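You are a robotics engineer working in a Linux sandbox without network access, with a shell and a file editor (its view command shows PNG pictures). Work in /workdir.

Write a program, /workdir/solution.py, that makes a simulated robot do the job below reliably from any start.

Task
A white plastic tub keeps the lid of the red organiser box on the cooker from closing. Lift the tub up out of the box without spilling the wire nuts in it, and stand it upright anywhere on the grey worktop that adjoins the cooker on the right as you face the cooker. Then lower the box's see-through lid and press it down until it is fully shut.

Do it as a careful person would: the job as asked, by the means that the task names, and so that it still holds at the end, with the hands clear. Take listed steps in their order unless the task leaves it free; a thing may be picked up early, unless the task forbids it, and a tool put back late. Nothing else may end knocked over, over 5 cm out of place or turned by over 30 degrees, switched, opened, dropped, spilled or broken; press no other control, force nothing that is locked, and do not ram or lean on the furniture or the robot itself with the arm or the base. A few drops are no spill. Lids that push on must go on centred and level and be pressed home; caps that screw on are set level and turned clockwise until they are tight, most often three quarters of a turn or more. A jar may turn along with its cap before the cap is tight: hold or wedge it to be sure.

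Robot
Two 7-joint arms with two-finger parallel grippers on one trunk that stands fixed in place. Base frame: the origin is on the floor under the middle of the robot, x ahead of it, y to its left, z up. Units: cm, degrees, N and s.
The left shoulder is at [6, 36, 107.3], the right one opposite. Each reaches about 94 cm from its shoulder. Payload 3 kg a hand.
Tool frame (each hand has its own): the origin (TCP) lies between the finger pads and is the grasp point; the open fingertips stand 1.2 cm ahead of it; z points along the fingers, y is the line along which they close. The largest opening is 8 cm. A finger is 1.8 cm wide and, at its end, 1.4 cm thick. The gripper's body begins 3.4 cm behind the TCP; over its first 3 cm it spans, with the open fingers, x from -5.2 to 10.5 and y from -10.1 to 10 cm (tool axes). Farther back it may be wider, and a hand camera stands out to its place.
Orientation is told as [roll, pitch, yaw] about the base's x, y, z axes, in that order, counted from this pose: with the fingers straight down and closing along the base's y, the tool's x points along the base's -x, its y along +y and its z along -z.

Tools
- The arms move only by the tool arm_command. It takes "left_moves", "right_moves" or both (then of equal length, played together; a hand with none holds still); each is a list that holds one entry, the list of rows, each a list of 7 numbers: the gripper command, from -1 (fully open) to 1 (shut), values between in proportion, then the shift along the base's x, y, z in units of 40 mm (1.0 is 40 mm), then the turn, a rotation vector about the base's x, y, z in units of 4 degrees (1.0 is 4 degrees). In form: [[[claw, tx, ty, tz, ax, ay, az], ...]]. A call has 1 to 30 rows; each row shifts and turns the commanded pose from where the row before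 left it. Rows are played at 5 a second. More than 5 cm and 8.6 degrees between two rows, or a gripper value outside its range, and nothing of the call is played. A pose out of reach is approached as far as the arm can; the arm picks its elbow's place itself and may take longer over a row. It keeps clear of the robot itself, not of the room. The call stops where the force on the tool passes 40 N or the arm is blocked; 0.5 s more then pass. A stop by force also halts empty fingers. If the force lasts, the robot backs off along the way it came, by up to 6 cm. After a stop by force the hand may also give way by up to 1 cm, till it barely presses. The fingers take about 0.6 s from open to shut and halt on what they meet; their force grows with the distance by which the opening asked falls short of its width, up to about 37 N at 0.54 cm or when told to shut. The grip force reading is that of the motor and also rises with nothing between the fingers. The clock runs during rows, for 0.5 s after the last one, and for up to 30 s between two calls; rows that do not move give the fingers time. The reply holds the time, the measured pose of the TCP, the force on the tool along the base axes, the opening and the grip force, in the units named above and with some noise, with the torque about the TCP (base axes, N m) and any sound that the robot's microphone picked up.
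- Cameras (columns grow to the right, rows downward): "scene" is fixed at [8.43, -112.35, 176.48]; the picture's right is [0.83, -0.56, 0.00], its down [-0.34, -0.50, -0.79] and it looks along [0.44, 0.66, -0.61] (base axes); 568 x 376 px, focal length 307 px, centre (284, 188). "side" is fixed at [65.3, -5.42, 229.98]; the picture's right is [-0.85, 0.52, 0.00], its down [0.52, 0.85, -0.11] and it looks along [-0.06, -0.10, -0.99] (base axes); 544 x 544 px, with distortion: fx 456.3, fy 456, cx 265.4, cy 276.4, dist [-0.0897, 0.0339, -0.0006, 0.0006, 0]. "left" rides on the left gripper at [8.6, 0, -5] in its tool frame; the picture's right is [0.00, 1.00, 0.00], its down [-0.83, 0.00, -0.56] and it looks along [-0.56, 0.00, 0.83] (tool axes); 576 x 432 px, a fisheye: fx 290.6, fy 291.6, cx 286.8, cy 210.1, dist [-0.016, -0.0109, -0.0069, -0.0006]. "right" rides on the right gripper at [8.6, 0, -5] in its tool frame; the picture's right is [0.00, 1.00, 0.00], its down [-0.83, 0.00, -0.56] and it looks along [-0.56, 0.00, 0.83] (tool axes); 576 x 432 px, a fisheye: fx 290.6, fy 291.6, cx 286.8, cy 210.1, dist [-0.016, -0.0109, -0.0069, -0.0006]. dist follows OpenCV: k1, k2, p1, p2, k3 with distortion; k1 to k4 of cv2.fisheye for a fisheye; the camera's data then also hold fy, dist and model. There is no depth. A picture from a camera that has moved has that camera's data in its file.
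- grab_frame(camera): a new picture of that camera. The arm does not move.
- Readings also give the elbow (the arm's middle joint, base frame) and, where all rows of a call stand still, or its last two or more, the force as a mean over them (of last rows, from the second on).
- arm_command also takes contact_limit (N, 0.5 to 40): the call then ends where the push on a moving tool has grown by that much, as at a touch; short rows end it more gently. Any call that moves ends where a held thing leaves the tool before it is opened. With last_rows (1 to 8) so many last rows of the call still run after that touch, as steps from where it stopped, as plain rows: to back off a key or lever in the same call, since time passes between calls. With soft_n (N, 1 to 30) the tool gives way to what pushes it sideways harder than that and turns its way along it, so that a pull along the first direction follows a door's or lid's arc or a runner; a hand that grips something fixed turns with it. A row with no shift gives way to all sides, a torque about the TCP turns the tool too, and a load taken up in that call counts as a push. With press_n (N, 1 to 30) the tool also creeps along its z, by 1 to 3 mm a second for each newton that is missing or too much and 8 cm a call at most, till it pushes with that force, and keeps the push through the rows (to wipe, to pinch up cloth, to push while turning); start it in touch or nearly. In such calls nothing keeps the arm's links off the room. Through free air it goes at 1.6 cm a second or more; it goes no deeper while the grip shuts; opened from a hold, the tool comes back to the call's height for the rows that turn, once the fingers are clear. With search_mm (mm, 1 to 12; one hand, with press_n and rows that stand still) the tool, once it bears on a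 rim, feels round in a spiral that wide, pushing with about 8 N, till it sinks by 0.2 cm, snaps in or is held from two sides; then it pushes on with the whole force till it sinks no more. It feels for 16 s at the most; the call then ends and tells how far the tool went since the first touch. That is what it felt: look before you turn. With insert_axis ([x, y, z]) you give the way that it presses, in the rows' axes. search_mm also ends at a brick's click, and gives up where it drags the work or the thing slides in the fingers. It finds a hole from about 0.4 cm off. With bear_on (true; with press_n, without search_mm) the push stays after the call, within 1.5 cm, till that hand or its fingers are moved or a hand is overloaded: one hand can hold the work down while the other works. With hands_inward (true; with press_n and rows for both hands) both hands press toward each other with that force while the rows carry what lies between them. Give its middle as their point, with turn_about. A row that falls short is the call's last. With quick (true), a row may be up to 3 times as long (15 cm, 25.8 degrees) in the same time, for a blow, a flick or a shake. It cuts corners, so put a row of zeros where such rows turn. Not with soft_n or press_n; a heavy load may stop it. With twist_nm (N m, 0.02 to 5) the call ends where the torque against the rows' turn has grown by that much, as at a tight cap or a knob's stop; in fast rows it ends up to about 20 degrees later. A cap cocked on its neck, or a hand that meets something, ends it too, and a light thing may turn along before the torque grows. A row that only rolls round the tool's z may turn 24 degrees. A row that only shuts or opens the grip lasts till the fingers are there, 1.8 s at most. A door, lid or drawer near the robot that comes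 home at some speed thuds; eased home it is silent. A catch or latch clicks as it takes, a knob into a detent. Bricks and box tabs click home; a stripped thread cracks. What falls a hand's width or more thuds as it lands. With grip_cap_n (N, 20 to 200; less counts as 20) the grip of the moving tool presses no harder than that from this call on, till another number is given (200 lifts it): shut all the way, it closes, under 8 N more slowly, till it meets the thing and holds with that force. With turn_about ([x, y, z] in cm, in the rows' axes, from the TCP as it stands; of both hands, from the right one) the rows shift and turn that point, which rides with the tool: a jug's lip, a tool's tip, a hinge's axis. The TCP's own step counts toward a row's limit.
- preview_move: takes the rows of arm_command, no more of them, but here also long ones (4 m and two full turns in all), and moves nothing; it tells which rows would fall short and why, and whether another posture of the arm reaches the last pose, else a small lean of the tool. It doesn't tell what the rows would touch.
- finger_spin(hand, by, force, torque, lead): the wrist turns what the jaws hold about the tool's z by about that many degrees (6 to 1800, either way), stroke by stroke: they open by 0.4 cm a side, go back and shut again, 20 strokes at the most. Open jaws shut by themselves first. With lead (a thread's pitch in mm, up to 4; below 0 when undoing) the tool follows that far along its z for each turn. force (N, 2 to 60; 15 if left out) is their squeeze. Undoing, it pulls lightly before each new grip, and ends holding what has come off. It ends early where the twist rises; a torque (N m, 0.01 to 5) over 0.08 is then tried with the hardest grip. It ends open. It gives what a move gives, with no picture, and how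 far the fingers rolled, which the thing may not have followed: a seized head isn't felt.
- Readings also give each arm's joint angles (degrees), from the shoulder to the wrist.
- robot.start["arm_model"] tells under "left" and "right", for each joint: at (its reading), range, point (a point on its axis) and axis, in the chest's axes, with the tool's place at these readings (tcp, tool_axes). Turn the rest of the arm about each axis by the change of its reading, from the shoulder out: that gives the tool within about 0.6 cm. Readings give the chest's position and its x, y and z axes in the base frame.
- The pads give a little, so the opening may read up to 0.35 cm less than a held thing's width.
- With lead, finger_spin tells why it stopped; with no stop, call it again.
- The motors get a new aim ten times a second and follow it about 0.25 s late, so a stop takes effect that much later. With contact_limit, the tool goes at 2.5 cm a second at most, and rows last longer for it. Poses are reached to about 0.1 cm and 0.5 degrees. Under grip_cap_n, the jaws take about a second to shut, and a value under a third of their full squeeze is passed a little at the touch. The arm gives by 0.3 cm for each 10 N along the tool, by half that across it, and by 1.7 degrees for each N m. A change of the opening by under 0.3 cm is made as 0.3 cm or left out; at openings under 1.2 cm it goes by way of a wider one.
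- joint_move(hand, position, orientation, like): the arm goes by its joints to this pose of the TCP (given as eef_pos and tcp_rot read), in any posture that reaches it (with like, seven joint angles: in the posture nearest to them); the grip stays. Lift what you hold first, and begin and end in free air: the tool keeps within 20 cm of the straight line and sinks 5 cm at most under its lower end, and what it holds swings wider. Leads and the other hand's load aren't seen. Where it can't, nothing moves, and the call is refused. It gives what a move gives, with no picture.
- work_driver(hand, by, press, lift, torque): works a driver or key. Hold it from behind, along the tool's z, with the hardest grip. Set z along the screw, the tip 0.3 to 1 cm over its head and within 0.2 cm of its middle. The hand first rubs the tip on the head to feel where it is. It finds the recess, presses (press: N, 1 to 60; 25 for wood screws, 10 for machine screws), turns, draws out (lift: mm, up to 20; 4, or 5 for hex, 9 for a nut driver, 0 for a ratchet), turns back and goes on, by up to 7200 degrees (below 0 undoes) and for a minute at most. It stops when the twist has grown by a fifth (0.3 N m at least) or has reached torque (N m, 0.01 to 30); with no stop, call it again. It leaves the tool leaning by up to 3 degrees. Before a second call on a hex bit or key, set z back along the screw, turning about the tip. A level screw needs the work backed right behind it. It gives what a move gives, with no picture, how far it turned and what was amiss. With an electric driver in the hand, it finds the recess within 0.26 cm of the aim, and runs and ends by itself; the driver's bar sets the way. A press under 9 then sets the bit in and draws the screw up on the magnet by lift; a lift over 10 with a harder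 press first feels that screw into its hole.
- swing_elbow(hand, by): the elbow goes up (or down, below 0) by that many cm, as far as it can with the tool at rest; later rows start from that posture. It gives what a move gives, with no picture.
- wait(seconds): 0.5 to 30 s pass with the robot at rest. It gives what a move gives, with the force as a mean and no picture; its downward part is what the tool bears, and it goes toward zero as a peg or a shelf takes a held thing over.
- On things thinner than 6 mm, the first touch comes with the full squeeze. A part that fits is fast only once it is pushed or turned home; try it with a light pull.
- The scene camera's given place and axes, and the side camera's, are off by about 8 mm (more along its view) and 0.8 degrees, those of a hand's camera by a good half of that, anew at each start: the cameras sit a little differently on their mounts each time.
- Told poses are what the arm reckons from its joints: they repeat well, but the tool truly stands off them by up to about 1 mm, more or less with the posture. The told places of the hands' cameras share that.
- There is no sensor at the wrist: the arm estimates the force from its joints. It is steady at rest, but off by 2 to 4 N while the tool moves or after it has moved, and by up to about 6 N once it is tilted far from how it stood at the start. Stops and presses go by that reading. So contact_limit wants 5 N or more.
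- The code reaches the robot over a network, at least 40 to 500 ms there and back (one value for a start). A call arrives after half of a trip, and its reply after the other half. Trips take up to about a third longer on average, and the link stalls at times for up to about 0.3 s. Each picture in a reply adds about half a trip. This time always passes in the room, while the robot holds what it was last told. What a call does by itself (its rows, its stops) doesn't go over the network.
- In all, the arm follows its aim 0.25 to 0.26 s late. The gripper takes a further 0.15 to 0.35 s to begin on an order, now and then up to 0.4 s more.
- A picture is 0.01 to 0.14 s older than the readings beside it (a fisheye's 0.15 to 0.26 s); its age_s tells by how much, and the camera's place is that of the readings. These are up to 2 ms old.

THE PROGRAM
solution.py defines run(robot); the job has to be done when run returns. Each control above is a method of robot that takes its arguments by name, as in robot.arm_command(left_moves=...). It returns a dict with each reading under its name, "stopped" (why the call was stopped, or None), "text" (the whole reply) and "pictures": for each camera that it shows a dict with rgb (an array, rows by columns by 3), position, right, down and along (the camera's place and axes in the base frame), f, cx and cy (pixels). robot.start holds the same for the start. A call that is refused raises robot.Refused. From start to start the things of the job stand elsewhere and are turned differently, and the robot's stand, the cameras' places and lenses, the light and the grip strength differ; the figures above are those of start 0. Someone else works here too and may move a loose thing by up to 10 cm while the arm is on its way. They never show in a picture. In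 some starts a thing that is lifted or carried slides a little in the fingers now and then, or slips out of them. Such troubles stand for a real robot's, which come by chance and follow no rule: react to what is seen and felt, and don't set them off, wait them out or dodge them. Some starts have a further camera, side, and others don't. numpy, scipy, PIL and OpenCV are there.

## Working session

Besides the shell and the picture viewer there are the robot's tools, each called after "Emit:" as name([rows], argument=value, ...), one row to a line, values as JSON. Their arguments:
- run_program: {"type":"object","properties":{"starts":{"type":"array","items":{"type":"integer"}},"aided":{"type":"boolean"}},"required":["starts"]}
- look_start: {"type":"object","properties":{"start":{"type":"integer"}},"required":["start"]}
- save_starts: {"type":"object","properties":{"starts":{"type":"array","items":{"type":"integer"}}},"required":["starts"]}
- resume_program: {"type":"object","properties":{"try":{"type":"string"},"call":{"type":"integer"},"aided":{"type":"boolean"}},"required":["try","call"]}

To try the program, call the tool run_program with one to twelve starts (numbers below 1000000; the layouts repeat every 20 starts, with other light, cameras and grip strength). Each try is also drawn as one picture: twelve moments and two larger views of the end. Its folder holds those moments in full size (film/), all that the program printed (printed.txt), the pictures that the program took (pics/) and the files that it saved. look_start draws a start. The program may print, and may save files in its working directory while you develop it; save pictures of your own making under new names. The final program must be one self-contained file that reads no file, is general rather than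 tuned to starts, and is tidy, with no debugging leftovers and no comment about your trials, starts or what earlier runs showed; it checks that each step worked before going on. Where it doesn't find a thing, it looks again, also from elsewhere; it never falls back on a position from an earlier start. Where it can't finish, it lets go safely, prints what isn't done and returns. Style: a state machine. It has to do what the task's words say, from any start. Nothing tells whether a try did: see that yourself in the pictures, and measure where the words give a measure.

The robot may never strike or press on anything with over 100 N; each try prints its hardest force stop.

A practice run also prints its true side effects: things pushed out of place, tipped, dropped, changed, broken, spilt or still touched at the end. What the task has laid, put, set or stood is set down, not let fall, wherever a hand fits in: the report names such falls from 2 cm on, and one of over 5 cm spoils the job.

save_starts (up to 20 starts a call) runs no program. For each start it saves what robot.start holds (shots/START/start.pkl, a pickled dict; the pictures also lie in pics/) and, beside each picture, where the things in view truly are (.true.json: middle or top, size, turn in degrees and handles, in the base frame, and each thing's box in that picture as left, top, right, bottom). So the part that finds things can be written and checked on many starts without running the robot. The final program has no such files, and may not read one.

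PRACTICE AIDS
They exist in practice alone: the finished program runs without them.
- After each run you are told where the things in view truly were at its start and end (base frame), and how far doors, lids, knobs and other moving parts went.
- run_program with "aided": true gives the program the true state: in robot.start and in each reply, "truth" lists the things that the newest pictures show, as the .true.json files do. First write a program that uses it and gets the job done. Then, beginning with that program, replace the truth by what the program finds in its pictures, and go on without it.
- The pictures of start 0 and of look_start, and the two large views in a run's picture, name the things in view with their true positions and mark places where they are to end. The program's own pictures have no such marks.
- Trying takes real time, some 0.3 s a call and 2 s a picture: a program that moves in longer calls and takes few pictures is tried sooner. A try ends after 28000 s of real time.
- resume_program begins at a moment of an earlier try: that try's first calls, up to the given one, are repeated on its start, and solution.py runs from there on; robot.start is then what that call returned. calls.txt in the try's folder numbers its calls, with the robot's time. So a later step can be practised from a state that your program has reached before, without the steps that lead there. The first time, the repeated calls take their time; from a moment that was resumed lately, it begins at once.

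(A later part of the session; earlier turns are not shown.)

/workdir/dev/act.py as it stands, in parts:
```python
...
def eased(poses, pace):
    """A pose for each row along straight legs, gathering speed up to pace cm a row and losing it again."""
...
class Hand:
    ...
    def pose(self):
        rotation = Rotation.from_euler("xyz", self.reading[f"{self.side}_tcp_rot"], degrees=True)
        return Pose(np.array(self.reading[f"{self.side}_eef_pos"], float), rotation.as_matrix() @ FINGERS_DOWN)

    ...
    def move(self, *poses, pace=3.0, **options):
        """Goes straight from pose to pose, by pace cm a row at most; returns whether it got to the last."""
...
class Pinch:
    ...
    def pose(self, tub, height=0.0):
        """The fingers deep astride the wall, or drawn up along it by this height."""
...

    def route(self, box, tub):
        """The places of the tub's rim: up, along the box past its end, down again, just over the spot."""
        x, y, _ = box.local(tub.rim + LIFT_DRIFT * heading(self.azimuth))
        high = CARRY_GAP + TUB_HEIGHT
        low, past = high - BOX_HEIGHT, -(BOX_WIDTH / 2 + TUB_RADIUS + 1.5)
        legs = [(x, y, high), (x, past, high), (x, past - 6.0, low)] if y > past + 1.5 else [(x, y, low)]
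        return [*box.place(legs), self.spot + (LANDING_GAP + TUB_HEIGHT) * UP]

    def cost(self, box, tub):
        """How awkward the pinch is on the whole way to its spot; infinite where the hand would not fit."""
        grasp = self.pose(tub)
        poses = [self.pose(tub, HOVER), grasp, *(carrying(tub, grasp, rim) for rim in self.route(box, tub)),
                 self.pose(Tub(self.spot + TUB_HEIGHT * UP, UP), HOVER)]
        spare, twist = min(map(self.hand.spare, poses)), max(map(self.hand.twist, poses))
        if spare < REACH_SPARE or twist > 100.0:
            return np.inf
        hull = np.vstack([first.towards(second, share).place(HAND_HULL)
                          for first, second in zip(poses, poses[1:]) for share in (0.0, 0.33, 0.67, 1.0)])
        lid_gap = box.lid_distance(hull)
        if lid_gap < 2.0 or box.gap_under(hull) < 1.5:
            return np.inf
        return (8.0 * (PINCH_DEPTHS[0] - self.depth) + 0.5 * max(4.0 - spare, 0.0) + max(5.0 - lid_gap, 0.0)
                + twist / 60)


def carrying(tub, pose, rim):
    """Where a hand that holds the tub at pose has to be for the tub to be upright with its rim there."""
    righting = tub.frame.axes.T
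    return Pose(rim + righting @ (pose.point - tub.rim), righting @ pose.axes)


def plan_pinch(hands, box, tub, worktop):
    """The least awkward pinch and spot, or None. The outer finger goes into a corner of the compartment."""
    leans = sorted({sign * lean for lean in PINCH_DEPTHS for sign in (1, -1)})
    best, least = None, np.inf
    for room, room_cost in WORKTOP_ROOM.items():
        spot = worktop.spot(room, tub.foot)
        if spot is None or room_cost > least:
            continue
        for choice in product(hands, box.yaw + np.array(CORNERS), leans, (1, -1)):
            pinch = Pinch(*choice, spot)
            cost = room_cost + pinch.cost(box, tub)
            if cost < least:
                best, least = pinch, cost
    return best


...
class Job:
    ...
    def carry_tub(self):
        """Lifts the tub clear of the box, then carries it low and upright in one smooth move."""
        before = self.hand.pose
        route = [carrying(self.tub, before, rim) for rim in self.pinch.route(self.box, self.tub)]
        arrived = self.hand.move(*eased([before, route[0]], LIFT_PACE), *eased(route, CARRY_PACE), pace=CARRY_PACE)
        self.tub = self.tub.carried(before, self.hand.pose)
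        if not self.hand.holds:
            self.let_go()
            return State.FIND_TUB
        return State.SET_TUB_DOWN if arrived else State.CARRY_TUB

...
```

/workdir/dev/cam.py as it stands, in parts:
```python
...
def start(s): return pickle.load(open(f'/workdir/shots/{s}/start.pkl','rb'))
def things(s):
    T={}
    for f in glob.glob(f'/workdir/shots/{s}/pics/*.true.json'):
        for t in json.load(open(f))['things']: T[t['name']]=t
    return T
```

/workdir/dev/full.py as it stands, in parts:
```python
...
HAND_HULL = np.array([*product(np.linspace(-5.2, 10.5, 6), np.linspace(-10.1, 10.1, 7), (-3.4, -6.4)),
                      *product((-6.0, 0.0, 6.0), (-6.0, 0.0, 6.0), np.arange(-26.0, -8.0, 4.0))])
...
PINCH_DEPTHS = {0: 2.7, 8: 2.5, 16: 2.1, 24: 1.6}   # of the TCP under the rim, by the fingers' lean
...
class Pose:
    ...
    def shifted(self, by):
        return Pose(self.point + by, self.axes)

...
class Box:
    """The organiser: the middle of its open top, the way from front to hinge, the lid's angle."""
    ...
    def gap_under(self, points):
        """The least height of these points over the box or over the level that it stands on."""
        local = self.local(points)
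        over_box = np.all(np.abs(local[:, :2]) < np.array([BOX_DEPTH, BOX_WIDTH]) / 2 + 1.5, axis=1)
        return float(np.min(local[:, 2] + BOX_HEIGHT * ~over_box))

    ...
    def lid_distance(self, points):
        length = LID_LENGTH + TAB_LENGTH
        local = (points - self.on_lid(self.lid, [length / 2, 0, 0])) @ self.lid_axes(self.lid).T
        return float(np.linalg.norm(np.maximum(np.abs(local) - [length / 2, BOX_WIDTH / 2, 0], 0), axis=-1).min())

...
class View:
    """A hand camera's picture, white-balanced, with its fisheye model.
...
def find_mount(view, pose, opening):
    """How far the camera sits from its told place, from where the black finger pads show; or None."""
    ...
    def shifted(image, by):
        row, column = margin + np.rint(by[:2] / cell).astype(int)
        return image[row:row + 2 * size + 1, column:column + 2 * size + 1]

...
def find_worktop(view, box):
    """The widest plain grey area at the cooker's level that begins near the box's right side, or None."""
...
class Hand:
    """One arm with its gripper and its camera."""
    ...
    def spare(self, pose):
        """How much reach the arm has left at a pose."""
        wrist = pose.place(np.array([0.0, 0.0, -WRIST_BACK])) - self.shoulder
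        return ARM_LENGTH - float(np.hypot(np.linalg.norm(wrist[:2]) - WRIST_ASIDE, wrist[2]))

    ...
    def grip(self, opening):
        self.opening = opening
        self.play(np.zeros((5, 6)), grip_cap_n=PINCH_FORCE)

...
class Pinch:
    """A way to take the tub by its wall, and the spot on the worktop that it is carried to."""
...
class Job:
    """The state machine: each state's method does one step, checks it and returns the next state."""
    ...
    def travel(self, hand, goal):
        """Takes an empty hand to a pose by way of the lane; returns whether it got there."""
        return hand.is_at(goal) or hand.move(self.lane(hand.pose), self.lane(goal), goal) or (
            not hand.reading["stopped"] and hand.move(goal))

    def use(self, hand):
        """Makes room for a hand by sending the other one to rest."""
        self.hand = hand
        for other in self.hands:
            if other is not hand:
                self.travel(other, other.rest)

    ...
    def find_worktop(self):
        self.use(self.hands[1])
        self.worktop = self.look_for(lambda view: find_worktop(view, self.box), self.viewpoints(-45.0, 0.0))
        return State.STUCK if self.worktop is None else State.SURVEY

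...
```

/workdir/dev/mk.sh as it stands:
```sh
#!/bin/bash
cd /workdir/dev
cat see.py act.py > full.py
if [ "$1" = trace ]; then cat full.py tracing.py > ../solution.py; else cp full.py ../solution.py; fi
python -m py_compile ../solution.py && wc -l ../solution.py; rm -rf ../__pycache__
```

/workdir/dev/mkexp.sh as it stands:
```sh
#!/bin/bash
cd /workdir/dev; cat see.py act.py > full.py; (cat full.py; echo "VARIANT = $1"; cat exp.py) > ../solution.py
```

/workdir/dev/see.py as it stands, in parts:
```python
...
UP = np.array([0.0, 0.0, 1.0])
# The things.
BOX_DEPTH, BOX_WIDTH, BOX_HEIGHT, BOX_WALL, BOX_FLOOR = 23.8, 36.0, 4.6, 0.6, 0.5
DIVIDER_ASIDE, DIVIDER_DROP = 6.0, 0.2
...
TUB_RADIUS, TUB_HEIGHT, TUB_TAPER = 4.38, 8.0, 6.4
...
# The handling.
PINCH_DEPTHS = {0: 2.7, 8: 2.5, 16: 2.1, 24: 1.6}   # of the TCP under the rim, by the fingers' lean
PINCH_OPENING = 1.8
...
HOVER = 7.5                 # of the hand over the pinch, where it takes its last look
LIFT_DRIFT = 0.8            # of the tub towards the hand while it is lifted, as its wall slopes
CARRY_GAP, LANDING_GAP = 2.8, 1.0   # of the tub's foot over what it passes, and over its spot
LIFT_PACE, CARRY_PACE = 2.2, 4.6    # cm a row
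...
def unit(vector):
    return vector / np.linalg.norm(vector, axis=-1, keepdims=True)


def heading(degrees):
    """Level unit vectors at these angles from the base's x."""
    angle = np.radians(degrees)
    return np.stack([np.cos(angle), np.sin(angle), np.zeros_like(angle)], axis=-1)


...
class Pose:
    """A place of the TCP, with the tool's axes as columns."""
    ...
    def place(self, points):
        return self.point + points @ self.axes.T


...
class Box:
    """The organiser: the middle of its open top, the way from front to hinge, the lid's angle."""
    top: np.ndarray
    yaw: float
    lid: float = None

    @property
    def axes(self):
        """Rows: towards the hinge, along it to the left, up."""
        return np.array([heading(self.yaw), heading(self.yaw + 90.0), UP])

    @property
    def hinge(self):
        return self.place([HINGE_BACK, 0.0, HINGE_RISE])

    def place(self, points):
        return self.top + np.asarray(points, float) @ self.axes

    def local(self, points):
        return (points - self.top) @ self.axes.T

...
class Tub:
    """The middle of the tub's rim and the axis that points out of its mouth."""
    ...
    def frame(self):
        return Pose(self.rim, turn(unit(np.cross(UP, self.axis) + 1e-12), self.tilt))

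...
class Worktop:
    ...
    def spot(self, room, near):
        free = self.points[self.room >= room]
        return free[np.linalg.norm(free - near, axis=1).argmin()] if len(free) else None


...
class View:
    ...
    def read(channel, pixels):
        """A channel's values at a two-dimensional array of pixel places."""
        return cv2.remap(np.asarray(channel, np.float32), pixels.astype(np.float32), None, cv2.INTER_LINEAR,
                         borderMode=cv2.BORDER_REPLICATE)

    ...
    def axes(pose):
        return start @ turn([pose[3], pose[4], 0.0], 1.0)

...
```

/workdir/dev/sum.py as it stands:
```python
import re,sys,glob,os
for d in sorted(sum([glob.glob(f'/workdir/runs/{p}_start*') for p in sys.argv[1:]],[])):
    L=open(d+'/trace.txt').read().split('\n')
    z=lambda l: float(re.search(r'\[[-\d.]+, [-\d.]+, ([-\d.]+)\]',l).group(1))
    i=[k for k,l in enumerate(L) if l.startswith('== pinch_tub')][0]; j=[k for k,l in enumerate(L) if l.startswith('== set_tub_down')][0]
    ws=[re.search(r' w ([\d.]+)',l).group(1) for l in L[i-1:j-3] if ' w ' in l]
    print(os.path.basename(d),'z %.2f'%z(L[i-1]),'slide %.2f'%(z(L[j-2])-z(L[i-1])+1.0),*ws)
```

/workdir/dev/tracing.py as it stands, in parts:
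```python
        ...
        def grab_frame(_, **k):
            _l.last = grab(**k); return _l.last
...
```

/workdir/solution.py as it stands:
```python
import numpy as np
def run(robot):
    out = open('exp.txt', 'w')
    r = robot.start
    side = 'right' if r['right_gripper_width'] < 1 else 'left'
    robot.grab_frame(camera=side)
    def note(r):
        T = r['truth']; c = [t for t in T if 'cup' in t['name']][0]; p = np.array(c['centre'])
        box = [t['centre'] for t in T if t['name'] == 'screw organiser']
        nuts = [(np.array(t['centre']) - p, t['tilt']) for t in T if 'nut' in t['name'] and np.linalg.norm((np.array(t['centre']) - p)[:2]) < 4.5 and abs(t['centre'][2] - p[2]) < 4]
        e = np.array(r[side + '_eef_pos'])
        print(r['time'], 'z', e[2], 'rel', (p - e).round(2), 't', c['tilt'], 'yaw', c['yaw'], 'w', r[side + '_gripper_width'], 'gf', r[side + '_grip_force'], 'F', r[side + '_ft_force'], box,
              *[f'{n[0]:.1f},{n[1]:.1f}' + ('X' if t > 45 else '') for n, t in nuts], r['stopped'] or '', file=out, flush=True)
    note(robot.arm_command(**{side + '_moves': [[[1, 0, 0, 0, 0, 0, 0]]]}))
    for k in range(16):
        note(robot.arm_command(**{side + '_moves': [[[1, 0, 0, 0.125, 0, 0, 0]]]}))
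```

```bash
cd /workdir/dev; cp act.py act_v3.py; cp see.py see_v3.py
python - <<'EOF'
import re
s=open('see.py').read()
s=s.replace("PINCH_DEPTHS = {0: 2.7, 8: 2.5, 16: 2.1, 24: 1.6}","PINCH_DEPTHS = {0: 3.1, 8: 2.5, 16: 2.1, 24: 1.6}")
s=s.replace("BOX_DEPTH, BOX_WIDTH, BOX_HEIGHT, BOX_WALL, BOX_FLOOR = 23.8, 36.0, 4.6, 0.6, 0.5","BOX_DEPTH, BOX_WIDTH, BOX_HEIGHT, BOX_WALL = 23.8, 36.0, 4.6, 0.6")
s=s.replace("LIFT_DRIFT = 0.8            # of the tub towards the hand while it is lifted, as its wall slopes\n",
 "CARRY_SLANT = 4.0           # of the tub towards the hand, against the sag of its far side\n"
 "LIFT_DRIFT = 0.8            # of the tub towards the hand while it is lifted, as its wall slopes\n")
s=s.replace('''    @property
    def tilt(self):
        return float(np.degrees(np.arccos(np.clip(self.axis[2]''','''    @classmethod
    def on(cls, foot, axis=UP):
        return cls(foot + TUB_HEIGHT * axis, axis)

    @property
    def tilt(self):
        return float(np.degrees(np.arccos(np.clip(self.axis[2]''')
open('see.py','w').write(s)
a=open('act.py').read()
old=a[a.index('    def route(self, box, tub):'):a.index('    def cost(self, box, tub):')]
new='''    def route(self, box, tub):
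        """The tub on its way: just lifted, up, along the box past its end, down again, just over the spot."""
        outward = heading(self.azimuth)
        x, y, _ = box.local(tub.foot + LIFT_DRIFT * outward)
        low, past = CARRY_GAP - BOX_HEIGHT, -(BOX_WIDTH / 2 + TUB_RADIUS + 1.5)
        legs = [(x, y, CARRY_GAP), (x, past, CARRY_GAP), (x, past - 6.0, low)] if y > past + 1.5 else [(x, y, low)]
        slanted = unit(UP + np.tan(np.radians(CARRY_SLANT)) * outward)
        return [*(Tub.on(foot, slanted) for foot in (tub.foot + 0.6 * UP, *box.place(legs))),
                Tub.on(self.spot + LANDING_GAP * UP)]

'''
a=a.replace(old,new)
a=a.replace('''*(carrying(tub, grasp, rim) for rim in self.route(box, tub)),
                 self.pose(Tub(self.spot + TUB_HEIGHT * UP, UP), HOVER)]''','''*(carrying(tub, grasp, goal) for goal in self.route(box, tub)),
                 self.pose(Tub.on(self.spot), HOVER)]''')
old=a[a.index('def carrying('):a.index('def plan_pinch(')]
new='''def carrying(tub, pose, goal):
    """Where a hand that holds the tub at pose has to be for the tub to be at goal."""
    rotation = goal.frame.axes @ tub.frame.axes.T
    return Pose(goal.rim + rotation @ (pose.point - tub.rim), rotation @ pose.axes)


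'''
a=a.replace(old,new)
a=a.replace('''        route = [carrying(self.tub, before, rim) for rim in self.pinch.route(self.box, self.tub)]
        arrived = self.hand.move(*eased([before, route[0]], LIFT_PACE), *eased(route, CARRY_PACE), pace=CARRY_PACE)''',
'''        route = [before, *(carrying(self.tub, before, goal) for goal in self.pinch.route(self.box, self.tub))]
        arrived = self.hand.move(*eased(route[:3], LIFT_PACE), *eased(route[2:], CARRY_PACE), pace=CARRY_PACE)''')
a=a.replace("then carries it low and upright in one smooth move","then carries it low in one smooth move")
open('act.py','w').write(a)
EOF
grep -n "BOX_FLOOR" *.py | grep -v _v | head; ./mk.sh trace; cat t8.py | head -40
```

```text
full.py:20:BOX_DEPTH, BOX_WIDTH, BOX_HEIGHT, BOX_WALL, BOX_FLOOR = 23.8, 36.0, 4.6, 0.6, 0.5
p_head.py:17:BOX_DEPTH, BOX_WIDTH, BOX_HEIGHT, BOX_WALL, BOX_FLOOR = 23.8, 36.0, 4.6, 0.6, 0.5
949 ../solution.py
from cam import start, things
from full import *
import time
class R: pass
for s in range(20):
    r=R(); r.start=start(s); T=things(s); c=np.array(T['empty mixing cup']['centre']); w=T['right worktop']
    hands=(Hand(r,'left'),Hand(r,'right'))
    box=Box(c+[5.85,0,-.1],0.,72.); tub=Tub(c+4*UP,UP)
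    m=find_mount(View(r.start['pictures']['right'],np.zeros(3)),hands[1].pose,hands[1].width)
    W=find_worktop(View(r.start['pictures']['right'],m),box)
    t=time.time(); p=plan_pinch(hands,box,tub,W); t=time.time()-t
    g=p.pose(tub)
    poses=[p.pose(tub,HOVER),g,*(carrying(tub,g,rim) for rim in p.route(box,tub)),p.pose(Tub(p.spot+8*UP,UP),HOVER)]
    print(s,c[:2],p.hand.side,p.azimuth,p.lean,p.flip,p.spot.round(1),'room %.1f'%W.room_at(p.spot),'in x %.1f y %.1f'%(p.spot[0]-w['top'][0]+27,w['top'][1]+42-p.spot[1]),'cost %.1f'%p.cost(box,tub),'spare',np.round([p.hand.spare(q) for q in poses],1),'tw %.0f'%max(map(p.hand.twist,poses)),'t %.1f'%t)
```

```bash
cd /workdir/dev; python t8.py 2>&1 | cut -c1-110 | awk '{print}' | sed 's/ spare.*//' 
```

```text
0 [63. 20.] right 227.0 0 -1 [ 69.8 -22.   92.5] room 16.0 in x 8.8 y 9.0 cost 1.5
1 [63. 30.] left 133.0 0 1 [ 70.4 -12.   92.5] room 16.0 in x 9.3 y 9.0 cost 1.3
2 [63. 15.] right 227.0 0 -1 [ 70.4 -26.5  92.5] room 16.0 in x 9.3 y 8.5 cost 1.4
3 [65.4 25. ] left 133.0 0 1 [ 72.8 -13.5  92.5] room 12.5 in x 6.8 y 5.5 cost 2.2
4 [59. 20.] right 227.0 0 -1 [ 70.4 -21.5  92.5] room 16.0 in x 9.3 y 8.5 cost 1.5
5 [63. 20.] right 227.0 0 -1 [ 69.8 -22.   92.5] room 16.0 in x 8.8 y 9.0 cost 1.5
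6 [64.3 25. ] left 133.0 0 1 [ 73.1 -14.   92.5] room 12.5 in x 7.1 y 6.0 cost 2.5
7 [64.7 20. ] right 227.0 0 -1 [ 74.6 -22.   92.5] room 16.0 in x 8.5 y 9.0 cost 1.4
8 [59.2 20. ] right 227.0 0 -1 [ 70.6 -22.5  92.5] room 16.1 in x 9.5 y 9.5 cost 1.5
9 [68. 30.] left 133.0 0 1 [ 73.8 -10.   92.5] room 14.0 in x 7.8 y 7.0 cost 1.6
10 [68. 20.] right 227.0 0 -1 [ 75.4 -22.   92.5] room 16.0 in x 9.3 y 9.0 cost 2.6
11 [63. 20.] right 227.0 0 -1 [ 71.4 -22.   92.5] room 16.0 in x 10.3 y 9.0 cost 1.5
12 [60.1 10. ] right 133.0 0 1 [ 70.4 -32.   92.5] room 16.0 in x 9.5 y 9.0 cost 0.6
13 [68. 25.] left 133.0 0 1 [ 72.8 -13.5  92.5] room 12.5 in x 6.8 y 5.5 cost 2.2
14 [68. 20.] right 227.0 0 -1 [ 74.8 -21.5  92.5] room 16.0 in x 8.8 y 8.5 cost 2.6
15 [63. 20.] right 227.0 0 -1 [ 69.8 -22.   92.5] room 16.0 in x 8.8 y 9.0 cost 1.5
16 [63. 20.] right 227.0 0 -1 [ 69.8 -22.5  92.5] room 16.0 in x 8.8 y 9.5 cost 1.5
17 [64.4 25. ] left 133.0 0 1 [ 72.8 -14.   92.5] room 12.5 in x 6.8 y 6.0 cost 2.3
18 [63. 20.] right 227.0 0 -1 [ 69.8 -22.   92.5] room 16.0 in x 8.8 y 9.0 cost 1.5
19 [63. 20.] right 227.0 0 -1 [ 69.8 -22.5  92.5] room 16.0 in x 8.8 y 9.5 cost 1.5
```

Emit:
run_program(starts=[300,307,301,306,304,315])

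```text
start 300: the program ran to its end; ended at 101 s after 38 calls; force stops 0; side effects: none; picture: runs/033_start300/film.png
truly, at the start (base frame, cm): empty mixing cup middle [63.0, 20.0, 97.2], turned 0.0 degrees; right worktop top [88.0, -55.0, 92.2], turned 0.0 degrees; screw organiser lid middle [77.2, 20.0, 110.0], turned to 72.0 degrees (shut 0.0, open 100.0)
truly, at the end (base frame, cm): empty mixing cup middle [70.7, -21.8, 96.2], turned 0.0 degrees; right worktop top [88.0, -55.0, 92.2], turned 0.0 degrees; screw organiser lid middle [68.7, 20.0, 98.2], turned to -0.0 degrees (shut 0.0, open 100.0)
truly, parts that move: screw organiser lid turns from 0 (shut) to 100 (open) degrees: 72 at the start, -0 to 72 on the way, -0 at the end; range front right knob turns from 180 (shut) to 0 (open) degrees: 180 at the start, 180 to 180 on the way, 180 at the end; near base cabinet drawer slides from 0 (shut) to 360 (open) mm: 0 at the start, 0 to 0 on the way, 0 at the end; range oven dial turns from 0 (shut) to 260 (open) degrees: 0 at the start, 0 to 0 on the way, 0 at the end
Done: the tub stands on the worktop and the lid is shut.

start 307: the program ran to its end; ended at 101 s after 38 calls; force stops 0; side effects: wire nut tipped; wire nut tipped; wire nut tipped; wire nut tipped; wire nut was pushed out of place; wire nut was pushed out of place; picture: runs/033_start307/film.png
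truly, at the start (base frame, cm): empty mixing cup middle [64.7, 20.0, 97.2], turned 0.0 degrees; right worktop top [93.0, -55.0, 92.2], turned 0.0 degrees; screw organiser lid middle [78.9, 20.0, 110.0], turned to 71.9 degrees (shut 0.0, open 100.0); wire nut middle [62.3, 29.6, 94.4], turned -89.0 degrees; wire nut middle [63.5, 18.8, 94.8], turned 0.0 degrees; wire nut middle [65.9, 21.2, 94.8], turned 0.0 degrees; wire nut middle [62.4, 34.1, 94.4], turned -90.0 degrees; wire nut middle [65.9, 18.8, 94.8], turned 0.0 degrees; wire nut middle [67.2, 29.5, 94.4], turned -85.0 degrees; wire nut middle [66.8, 34.2, 94.4], turned -89.0 degrees
truly, at the end (base frame, cm): empty mixing cup middle [74.8, -22.4, 96.2], turned 4.0 degrees; right worktop top [93.0, -55.0, 92.2], turned 0.0 degrees; screw organiser lid middle [70.4, 20.0, 98.2], turned to -0.0 degrees (shut 0.0, open 100.0)
truly, parts that move: screw organiser lid turns from 0 (shut) to 100 (open) degrees: 71.9 at the start, -0 to 71.9 on the way, -0 at the end; range front right knob turns from 180 (shut) to 0 (open) degrees: 180 at the start, 180 to 180 on the way, 180 at the end; near base cabinet drawer slides from 0 (shut) to 360 (open) mm: 0 at the start, 0 to 0 on the way, 0 at the end; range oven dial turns from 0 (shut) to 260 (open) degrees: 0 at the start, 0 to 0 on the way, 0 at the end
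Done: the tub stands on the worktop and the lid is shut.

start 301: the program ran to its end; ended at 91 s after 36 calls; force stops 0; side effects: none; picture: runs/033_start301/film.png
truly, at the start (base frame, cm): empty mixing cup middle [63.0, 30.0, 97.2], turned 0.0 degrees; right worktop top [88.0, -45.0, 92.2], turned 0.0 degrees; screw organiser lid middle [77.2, 30.0, 110.0], turned to 72.0 degrees (shut 0.0, open 100.0)
truly, at the end (base frame, cm): empty mixing cup middle [70.4, -12.0, 96.2], turned -4.0 degrees; right worktop top [88.0, -45.0, 92.2], turned 0.0 degrees; screw organiser lid middle [68.7, 30.0, 98.2], turned to -0.0 degrees (shut 0.0, open 100.0)
truly, parts that move: screw organiser lid turns from 0 (shut) to 100 (open) degrees: 72 at the start, -0 to 72 on the way, -0 at the end; range front right knob turns from 180 (shut) to 0 (open) degrees: 180 at the start, 180 to 180 on the way, 180 at the end; near base cabinet drawer slides from 0 (shut) to 360 (open) mm: 0 at the start, 0 to 0 on the way, 0 at the end; range oven dial turns from 0 (shut) to 260 (open) degrees: 0 at the start, 0 to 0 on the way, 0 at the end
Done: the tub stands on the worktop and the lid is shut.

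start 306: the program ran to its end; ended at 92 s after 36 calls; force stops 0; side effects: none; picture: runs/033_start306/film.png
truly, at the start (base frame, cm): empty mixing cup middle [64.3, 25.0, 97.2], turned 0.0 degrees; right worktop top [93.0, -50.0, 92.2], turned 0.0 degrees; screw organiser lid middle [78.5, 25.0, 110.0], turned to 71.9 degrees (shut 0.0, open 100.0)
truly, at the end (base frame, cm): empty mixing cup middle [72.4, -13.6, 96.2], turned -2.0 degrees; right worktop top [93.0, -50.0, 92.2], turned 0.0 degrees; screw organiser lid middle [70.1, 25.0, 98.2], turned to -0.0 degrees (shut 0.0, open 100.0)
truly, parts that move: screw organiser lid turns from 0 (shut) to 100 (open) degrees: 71.9 at the start, -0 to 71.9 on the way, -0 at the end; range front right knob turns from 180 (shut) to 0 (open) degrees: 180 at the start, 180 to 180 on the way, 180 at the end; range oven dial turns from 0 (shut) to 260 (open) degrees: 0 at the start, 0 to 0 on the way, 0 at the end; near base cabinet drawer slides from 0 (shut) to 360 (open) mm: 0 at the start, 0 to 0 on the way, 0 at the end
Done: the tub stands on the worktop and the lid is shut.

start 304: the program ran to its end; ended at 107 s after 38 calls; force stops 0; side effects: none; picture: runs/033_start304/film.png
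truly, at the start (base frame, cm): empty mixing cup middle [59.0, 20.0, 97.2], turned 0.0 degrees; right worktop top [88.0, -55.0, 92.2], turned 0.0 degrees; screw organiser lid middle [73.2, 20.0, 110.0], turned to 71.9 degrees (shut 0.0, open 100.0)
truly, at the end (base frame, cm): empty mixing cup middle [70.2, -22.6, 96.2], turned 3.0 degrees; right worktop top [88.0, -55.0, 92.2], turned 0.0 degrees; screw organiser lid middle [64.7, 20.0, 98.2], turned to -0.0 degrees (shut 0.0, open 100.0)
truly, parts that move: screw organiser lid turns from 0 (shut) to 100 (open) degrees: 71.9 at the start, -0 to 71.9 on the way, -0 at the end; range front right knob turns from 180 (shut) to 0 (open) degrees: 180 at the start, 180 to 180 on the way, 180 at the end; near base cabinet drawer slides from 0 (shut) to 360 (open) mm: 0 at the start, 0 to 0 on the way, 0 at the end; range oven dial turns from 0 (shut) to 260 (open) degrees: 0 at the start, 0 to 0 on the way, 0 at the end
Done: the tub stands on the worktop and the lid is shut.

start 315: the program ran to its end; ended at 100 s after 38 calls; force stops 0; side effects: wire nut tipped; wire nut tipped; wire nut tipped; wire nut tipped; wire nut was pushed out of place; wire nut was pushed out of place; picture: runs/033_start315/film.png
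truly, at the start (base frame, cm): empty mixing cup middle [63.0, 20.0, 97.2], turned 0.0 degrees; right worktop top [88.0, -55.0, 92.2], turned 0.0 degrees; screw organiser lid middle [77.2, 20.0, 110.0], turned to 72.0 degrees (shut 0.0, open 100.0)
truly, at the end (base frame, cm): empty mixing cup middle [70.0, -22.3, 96.2], turned 1.0 degrees; right worktop top [88.0, -55.0, 92.2], turned 0.0 degrees; screw organiser lid middle [68.7, 20.0, 98.2], turned to -0.0 degrees (shut 0.0, open 100.0)
truly, parts that move: screw organiser lid turns from 0 (shut) to 100 (open) degrees: 72 at the start, -0 to 72 on the way, -0 at the end; range front right knob turns from 180 (shut) to 0 (open) degrees: 180 at the start, 180 to 180 on the way, 180 at the end; near base cabinet drawer slides from 0 (shut) to 360 (open) mm: 0 at the start, 0 to 0 on the way, 0 at the end; range oven dial turns from 0 (shut) to 260 (open) degrees: 0 at the start, 0 to 0 on the way, 0 at the end
Done: the tub stands on the worktop and the lid is shut.
```

```bash
cd /workdir/dev; python sum.py 033; for s in 307 315; do grep -A8 '== approach_tub -> PINCH' ../runs/033_start$s/trace.txt | cut -c1-110 | sed -n 3,9p; done
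python - <<'EOF'
import pickle, numpy as np, cv2
ims=[]
for d in ['033_start307','033_start315','026_start307','026_start300']:
    L=pickle.load(open(f'/workdir/runs/{d}/log.pkl','rb'))
    looks=[x for x in L if x[0]=='look']
    x=looks[6]; im=np.asarray(x[2]['pictures'][x[1]]['rgb'])
    ims.append(cv2.resize(im[110:330,190:430],None,fx=1.5,fy=1.5))
cv2.imwrite('/workdir/v/tips.png',np.hstack(ims)[...,::-1])
EOF
```

```text
033_start300 z 98.13 slide 0.03 0.44 0.43 0.43
033_start301 z 98.10 slide -0.01 0.4 0.36 0.36
033_start304 z 98.12 slide -0.02 0.41 0.43 0.4
033_start306 z 98.05 slide 0.03 0.4 0.4 0.4
033_start307 z 98.10 slide 0.17 0.45 0.42 0.42
033_start315 z 98.11 slide 0.07 0.42 0.42 0.42
   34.4 r 20 6 [61.84, 16.92, 98.09] [6.0, 1.0, -42.0] F [0.3, -1.6, 0.4] w 1.79  
   36.6 r 5  [61.84, 16.91, 98.1] [6.0, 1.0, -42.0] F [0.3, -1.7, 0.5] w 0.45  
== pinch_tub -> CARRY_TUB t=36.6 right w=0.45 box ([70.7, 20.08, 97.61], np.float64(0.5), 70.0) tub ([64.65, 1
   41.5 r 22  [71.79, -25.44, 98.76] [6.0, 0.0, -42.0] F [0.7, 1.2, -0.4] w 0.42  
== carry_tub -> SET_TUB_DOWN t=41.5 right w=0.42 box ([70.7, 20.08, 97.61], np.float64(0.5), 70.0) tub ([74.53
   44.2 r 18 6 [71.86, -25.49, 97.32] [6.0, 0.0, -42.0] F [0.5, 0.8, 0.7] w 0.42  ['stopped in row 11 (right h
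   45.6 r 11 6 [71.81, -25.5, 97.25] [7.0, 0.0, -42.0] F [-0.4, -0.2, -0.4] w 0.42  ['stopped in row 4 (right 
   34.0 r 20 6 [60.19, 17.09, 98.11] [6.0, 1.0, -43.0] F [-1.1, 0.5, -1.1] w 1.82  
   36.4 r 5  [60.2, 17.08, 98.11] [6.0, 1.0, -43.0] F [-1.0, 0.6, -1.0] w 0.42  
== pinch_tub -> CARRY_TUB t=36.4 right w=0.42 box ([69.2, 20.18, 97.37], np.float64(-0.1), 70.5) tub ([62.93, 
   41.3 r 21  [67.32, -25.32, 98.51] [6.0, 0.0, -43.0] F [-0.8, 1.1, -1.0] w 0.42  
== carry_tub -> SET_TUB_DOWN t=41.3 right w=0.42 box ([69.2, 20.18, 97.37], np.float64(-0.1), 70.5) tub ([70.0
   43.9 r 18 6 [67.32, -25.31, 97.18] [6.0, 1.0, -43.0] F [-1.3, 0.6, -0.6] w 0.42  ['stopped in row 10 (right
   45.1 r 12 6 [67.32, -25.31, 97.18] [6.0, 1.0, -43.0] F [-1.5, 0.8, -0.3] w 0.42  ['stopped in row 3 (right 
```

View /workdir/v/tips.png

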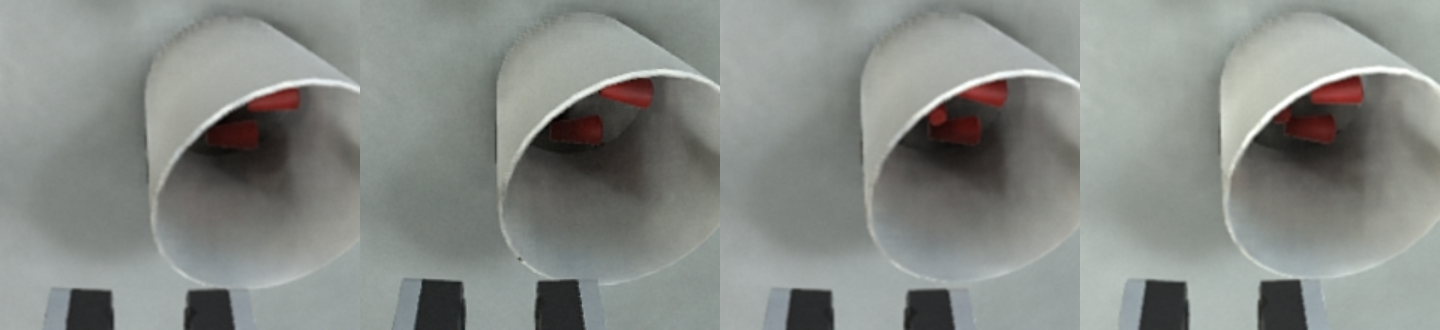

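```bash
cd /workdir/dev; sed -i 's/^CARRY_SLANT = 4.0 .*/CARRY_SLANT = 7.0           # of the tub away from the hand, as a jolt throws its contents towards the hand/' see.py
sed -i 's/slanted = unit(UP + np.tan(np.radians(CARRY_SLANT)) \* outward)/slanted = unit(UP - np.tan(np.radians(CARRY_SLANT)) * outward)/' act.py; grep -n SLANT see.py act.py; ./mk.sh trace; python t8.py 2>&1 | sed 's/ spare.*//' | awk '{print $1,$(NF-15),$(NF-14),$(NF-13),$(NF-12),$(NF-11),$NF}' | tr '\n' ';'
```

```text
see.py:41:CARRY_SLANT = 7.0           # of the tub away from the hand, as a jolt throws its contents towards the hand
act.py:126:        slanted = unit(UP - np.tan(np.radians(CARRY_SLANT)) * outward)
949 ../solution.py
0 227.0 0 -1 [ 69.8 3.6;1 133.0 0 1 [ 70.4 2.5;2 227.0 0 -1 [ 70.4 2.6;3 133.0 0 1 [ 72.8 3.4;4 227.0 0 -1 [ 70.4 2.7;5 227.0 0 -1 [ 69.8 3.6;6 133.0 0 1 [ 73.1 3.7;7 227.0 0 -1 [ 74.6 4.1;8 227.0 0 -1 [ 70.6 2.7;9 133.0 0 1 [ 73.8 2.9;10 133.0 0 1 [ 71.4 3.9;11 227.0 0 -1 [ 71.4 3.6;12 133.0 0 1 [ 70.4 1.8;13 133.0 0 1 [ 72.8 3.5;14 133.0 0 1 [ 71.8 4.0;15 227.0 0 -1 [ 69.8 3.6;16 227.0 0 -1 [ 69.8 3.6;17 133.0 0 1 [ 72.8 3.6;18 227.0 0 -1 [ 69.8 3.6;19 227.0 0 -1 [ 69.8 3.6;
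```

Emit:
run_program(starts=[300,307,301,315])

```text
start 300: the program ran to its end; ended at 102 s after 38 calls; force stops 0; side effects: none; picture: runs/034_start300/film.png
truly, at the start (base frame, cm): empty mixing cup middle [63.0, 20.0, 97.2], turned 0.0 degrees; right worktop top [88.0, -55.0, 92.2], turned 0.0 degrees; screw organiser lid middle [77.2, 20.0, 110.0], turned to 72.0 degrees (shut 0.0, open 100.0)
truly, at the end (base frame, cm): empty mixing cup middle [70.7, -21.9, 96.2], turned 8.0 degrees; right worktop top [88.0, -55.0, 92.2], turned 0.0 degrees; screw organiser lid middle [68.7, 20.0, 98.2], turned to -0.0 degrees (shut 0.0, open 100.0)
truly, parts that move: screw organiser lid turns from 0 (shut) to 100 (open) degrees: 72 at the start, -0 to 72 on the way, -0 at the end; range front right knob turns from 180 (shut) to 0 (open) degrees: 180 at the start, 180 to 180 on the way, 180 at the end; near base cabinet drawer slides from 0 (shut) to 360 (open) mm: 0 at the start, 0 to 0 on the way, 0 at the end; range oven dial turns from 0 (shut) to 260 (open) degrees: 0 at the start, 0 to 0 on the way, 0 at the end
Done: the tub stands on the worktop and the lid is shut.

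start 307: the program ran to its end; ended at 93 s after 36 calls; force stops 0; side effects: none; picture: runs/034_start307/film.png
truly, at the start (base frame, cm): empty mixing cup middle [64.7, 20.0, 97.2], turned 0.0 degrees; right worktop top [93.0, -55.0, 92.2], turned 0.0 degrees; screw organiser lid middle [78.9, 20.0, 110.0], turned to 71.9 degrees (shut 0.0, open 100.0); wire nut middle [62.3, 29.6, 94.4], turned -89.0 degrees; wire nut middle [63.5, 18.8, 94.8], turned 0.0 degrees; wire nut middle [65.9, 21.2, 94.8], turned 0.0 degrees; wire nut middle [62.4, 34.1, 94.4], turned -90.0 degrees; wire nut middle [65.9, 18.8, 94.8], turned 0.0 degrees; wire nut middle [67.2, 29.5, 94.4], turned -85.0 degrees; wire nut middle [66.8, 34.2, 94.4], turned -89.0 degrees
truly, at the end (base frame, cm): empty mixing cup middle [70.9, -17.3, 96.2], turned 1.0 degrees; right worktop top [93.0, -55.0, 92.2], turned 0.0 degrees; screw organiser lid middle [70.4, 20.0, 98.2], turned to -0.0 degrees (shut 0.0, open 100.0)
truly, parts that move: screw organiser lid turns from 0 (shut) to 100 (open) degrees: 71.9 at the start, -0 to 71.9 on the way, -0 at the end; range front right knob turns from 180 (shut) to 0 (open) degrees: 180 at the start, 180 to 180 on the way, 180 at the end; range oven dial turns from 0 (shut) to 260 (open) degrees: 0 at the start, 0 to 0 on the way, 0 at the end
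Done: the tub stands on the worktop and the lid is shut.

start 301: the program ran to its end; ended at 92 s after 36 calls; force stops 0; side effects: none; picture: runs/034_start301/film.png
truly, at the start (base frame, cm): empty mixing cup middle [63.0, 30.0, 97.2], turned 0.0 degrees; right worktop top [88.0, -45.0, 92.2], turned 0.0 degrees; screw organiser lid middle [77.2, 30.0, 110.0], turned to 72.0 degrees (shut 0.0, open 100.0)
truly, at the end (base frame, cm): empty mixing cup middle [72.5, -11.6, 96.2], turned -2.0 degrees; right worktop top [88.0, -45.0, 92.2], turned 0.0 degrees; screw organiser lid middle [68.7, 30.0, 98.2], turned to -0.0 degrees (shut 0.0, open 100.0)
truly, parts that move: screw organiser lid turns from 0 (shut) to 100 (open) degrees: 72 at the start, -0 to 72 on the way, -0 at the end; range front right knob turns from 180 (shut) to 0 (open) degrees: 180 at the start, 180 to 180 on the way, 180 at the end; near base cabinet drawer slides from 0 (shut) to 360 (open) mm: 0 at the start, 0 to 0 on the way, 0 at the end; range oven dial turns from 0 (shut) to 260 (open) degrees: 0 at the start, 0 to 0 on the way, 0 at the end
Done: the tub stands on the worktop and the lid is shut.

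start 315: the program ran to its end; ended at 101 s after 38 calls; force stops 0; side effects: none; picture: runs/034_start315/film.png
truly, at the start (base frame, cm): empty mixing cup middle [63.0, 20.0, 97.2], turned 0.0 degrees; right worktop top [88.0, -55.0, 92.2], turned 0.0 degrees; screw organiser lid middle [77.2, 20.0, 110.0], turned to 72.0 degrees (shut 0.0, open 100.0)
truly, at the end (base frame, cm): empty mixing cup middle [70.0, -22.5, 96.2], turned 0.0 degrees; right worktop top [88.0, -55.0, 92.2], turned 0.0 degrees; screw organiser lid middle [68.7, 20.0, 98.2], turned to -0.0 degrees (shut 0.0, open 100.0)
truly, parts that move: screw organiser lid turns from 0 (shut) to 100 (open) degrees: 72 at the start, -0 to 72 on the way, -0 at the end; range front right knob turns from 180 (shut) to 0 (open) degrees: 180 at the start, 180 to 180 on the way, 180 at the end; near base cabinet drawer slides from 0 (shut) to 360 (open) mm: 0 at the start, 0 to 0 on the way, 0 at the end; range oven dial turns from 0 (shut) to 260 (open) degrees: 0 at the start, 0 to 0 on the way, 0 at the end
Done: the tub stands on the worktop and the lid is shut.
```

```bash
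cd /workdir/dev; python sum.py 034; cat > t13.py <<'EOF'
from cam import start, things
from full import *
import full, sys
class R: pass
seen=set()
for s in range(20):
    r=R(); r.start=start(s); T=things(s); c=np.array(T['empty mixing cup']['centre']); w=T['right worktop']
    key=(*c[:2].round(0),*w['top'])
    if key in seen: continue
    seen.add(key)
    hands=(Hand(r,'left'),Hand(r,'right'))
    box=Box(c+[5.85,0,-.1],0.,70.5); tub=Tub(c+4*UP,UP)
    m=find_mount(View(r.start['pictures']['right'],np.zeros(3)),hands[1].pose,hands[1].width)
    W=find_worktop(View(r.start['pictures']['right'],m),box)
    p=plan_pinch(hands,box,tub,W)
    g=p.pose(tub)
    poses=[p.pose(tub,HOVER),g,*(carrying(tub,g,x) for x in p.route(box,tub)),p.pose(Tub.on(p.spot),HOVER)]
    print(s,c[:2],p.hand.side[0],int(p.azimuth),p.lean,p.flip,'in %.1f %.1f'%(p.spot[0]-w['top'][0]+27,w['top'][1]+42-p.spot[1]),'c %.1f'%p.cost(box,tub),'spare %.1f'%min(p.hand.spare(q) for q in poses),'lid',*['%.1f'%box.lid_distance(q.place(HAND_HULL)) for q in poses[:6]],'under %.1f'%min(box.gap_under(q.place(HAND_HULL)) for q in poses))
EOF
python t13.py
```

```text
034_start300 z 98.09 slide 0.17 0.42 0.27 0.27
034_start301 z 98.06 slide -0.01 0.4 0.4 0.4
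034_start307 z 98.25 slide 0.04 0.45 0.45 0.45
034_start315 z 98.17 slide 0.02 0.42 0.42 0.45
0 [63. 20.] r 227 0 -1 in 8.8 9.0 c 4.2 spare 2.2 lid 5.6 5.7 3.4 3.5 6.8 12.1 under 3.3
1 [63. 30.] l 133 0 1 in 9.3 9.0 c 3.2 spare 5.0 lid 5.6 5.7 3.4 3.5 5.2 9.3 under 3.3
2 [63. 15.] r 227 0 -1 in 9.3 8.5 c 3.3 spare 5.5 lid 5.6 5.7 3.4 3.5 6.8 12.1 under 3.3
3 [65.4 25. ] l 133 0 1 in 6.8 5.5 c 4.1 spare 2.3 lid 5.6 5.7 3.4 3.5 5.2 9.3 under 3.3
4 [59. 20.] r 227 0 -1 in 9.3 8.5 c 3.4 spare 4.9 lid 5.6 5.7 3.4 3.5 6.8 12.1 under 3.3
6 [64.3 25. ] l 133 0 1 in 7.1 6.0 c 4.4 spare 1.6 lid 5.6 5.7 3.4 3.5 5.2 9.3 under 3.3
7 [64.7 20. ] r 227 0 -1 in 8.5 9.0 c 4.8 spare 1.1 lid 5.6 5.7 3.4 3.5 6.8 12.1 under 3.3
9 [68. 30.] l 133 0 1 in 7.8 7.0 c 3.5 spare 3.3 lid 5.6 5.7 3.4 3.5 5.2 9.3 under 3.3
10 [68. 20.] l 133 0 1 in 5.3 4.0 c 4.6 spare 1.3 lid 5.6 5.7 3.4 3.5 5.2 9.3 under 3.3
12 [60.1 10. ] r 133 0 1 in 9.5 9.0 c 2.5 spare 6.9 lid 5.6 5.7 3.4 3.5 5.2 9.3 under 3.3
13 [68. 25.] l 133 0 1 in 6.8 5.5 c 4.1 spare 2.2 lid 5.6 5.7 3.4 3.5 5.2 9.3 under 3.3
```

```bash
cd /workdir/dev; cat > t14.py <<'EOF'
from cam import start, things
from full import *
class R: pass
for s in (0,6,7,10,13):
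    r=R(); r.start=start(s); T=things(s); c=np.array(T['empty mixing cup']['centre']); w=T['right worktop']
    hands=(Hand(r,'left'),Hand(r,'right'))
    box=Box(c+[5.85,0,-.1],0.,70.5); tub=Tub(c+4*UP,UP)
    m=find_mount(View(r.start['pictures']['right'],np.zeros(3)),hands[1].pose,hands[1].width)
    W=find_worktop(View(r.start['pictures']['right'],m),box)
    for h,az,f,room in ((1,227,-1,16),(0,133,1,12.5)):
        p=Pinch(hands[h],az,0,f,W.spot(room,tub.foot)); g=p.pose(tub)
        poses=[p.pose(tub,HOVER),g,*(carrying(tub,g,x) for x in p.route(box,tub)),p.pose(Tub.on(p.spot),HOVER)]
        print(s,c[:2],p.hand.side[0],az,p.spot.round(0),*['%.1f'%p.hand.spare(q) for q in poses])
EOF
python t14.py; grep -h 'pinch ' ../runs/034_start307/trace.txt
```

```text
0 [63. 20.] r 227 [ 70. -22.  93.] 5.3 6.1 2.8 2.2 15.6 19.5 19.1 18.0
0 [63. 20.] l 133 [ 67. -18.  93.] 23.7 25.4 22.6 21.3 11.7 9.5 3.9 3.3
6 [64.3 25. ] r 227 [ 76. -18.  93.] 1.0 1.7 -1.6 -2.1 12.1 16.3 12.8 11.8
6 [64.3 25. ] l 133 [ 73. -14.  93.] 23.2 25.0 22.3 21.0 13.2 11.4 2.2 1.6
7 [64.7 20. ] r 227 [ 75. -22.  93.] 4.1 4.9 1.6 1.1 14.2 18.0 14.6 13.6
7 [64.7 20. ] l 133 [ 72. -18.  93.] 22.1 23.8 21.0 19.8 10.4 8.2 0.4 -0.1
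10 [68. 20.] r 227 [ 75. -22.  93.] 1.7 2.5 -0.8 -1.3 11.4 15.0 13.8 12.8
10 [68. 20.] l 133 [ 73. -18.  93.] 19.1 20.6 17.8 16.7 7.7 5.6 -0.2 -0.8
13 [68. 25.] r 227 [ 75. -17.  93.] -1.6 -0.8 -4.1 -4.6 9.1 13.1 12.9 12.0
13 [68. 25.] l 133 [ 73. -14.  93.] 19.8 21.4 18.7 17.6 10.2 8.4 2.7 2.2
   pinch left 133.43006300656285 0 1 [71.0, -17.4, 92.9]
```

```bash
cd /workdir/dev; cat > exp.py <<'EOF'


# ---- experiment: repeated ordinary lifts with one slant, noting how far the nuts move
def run(robot):
    slant, depth = VARIANT
    PINCH_DEPTHS[0] = depth
    job = Job(robot)
    out = open('exp.txt', 'w')
    def things(hand):
        T = hand.reading['truth']; c = [t for t in T if 'cup' in t['name']][0]; p = np.array(c['centre'])
        nuts = [(np.array(t['centre']) - p, t['tilt']) for t in T if 'nut' in t['name'] and np.linalg.norm((np.array(t['centre']) - p)[:2]) < 4.5 and abs(t['centre'][2] - p[2]) < 4]
        return p, c['tilt'], nuts
    c = np.array([t for t in robot.start['truth'] if 'cup' in t['name']][0]['centre'])
    side = 'right' if c[1] < 18 else 'left'
    azimuth, flip = (227., -1) if side == 'right' else (133., 1)
    job.box = Box(c + [5.85, 0, 0.1], 0.0, 72.0); tub = Tub(c + 4 * UP, UP)
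    hand = job.hands[side == 'right']; job.use(hand); hand.opening = 1.8
    pinch = Pinch(hand, azimuth, 0, flip, None); outward = heading(azimuth)
    job.travel(hand, pinch.pose(tub, HOVER + 6)); robot.grab_frame(camera=side)
    hand.move(pinch.pose(tub, HOVER))
    def fmt(tag):
        p, tilt, nuts = things(hand); rel = p - hand.pose.point
        return f"{tag} w{hand.width} z{rel[2]:.2f} t{tilt} " + ' '.join(f'{n[0]:.1f},{n[1]:.1f}' + ('X' if t > 45 else '') for n, t in nuts), any(t > 45 for _, t in nuts)
    for k in range(CYCLES):
        tub = Tub(things(hand)[0] + 4 * UP, UP)
        hand.move(pinch.pose(tub), pace=0.6); hand.grip(0.0); grasp = hand.pose
        first = fmt('shut')[0]
        axis = unit(UP - np.tan(np.radians(slant)) * outward)
        home = Tub(c + 4 * UP, UP)
        route = [grasp, *(carrying(tub, grasp, Tub.on(home.foot + by, axis)) for by in (UP + 0.8 * outward, 6.8 * UP + 1.8 * outward))]
        far = route[2].shifted([0, -12, 0])
        hand.move(*eased(route, LIFT_PACE), *eased([route[2], far], 3.0), *eased([far, route[2]], 3.0), pace=4.6)
        hand.move(route[1], carrying(tub, grasp, home).shifted(0.3 * UP), pace=0.8)
        text, tipped = fmt('back')
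        print(k, first, '|', text, file=out, flush=True)
        if tipped: break
        hand.move(hand.pose.shifted(-(things(hand)[0][2] - c[2]) * UP), pace=0.2); hand.grip(1.8)
    hand.grip(1.8); hand.move(hand.pose.shifted([0, 0, 10]), hand.pose.shifted([-20, 0, 25]), hand.rest)
    robot.grab_frame(camera=side)
CYCLES = 6
EOF
./mkexp.sh "(7.0, 3.1)"
```

```text
(no output)
```

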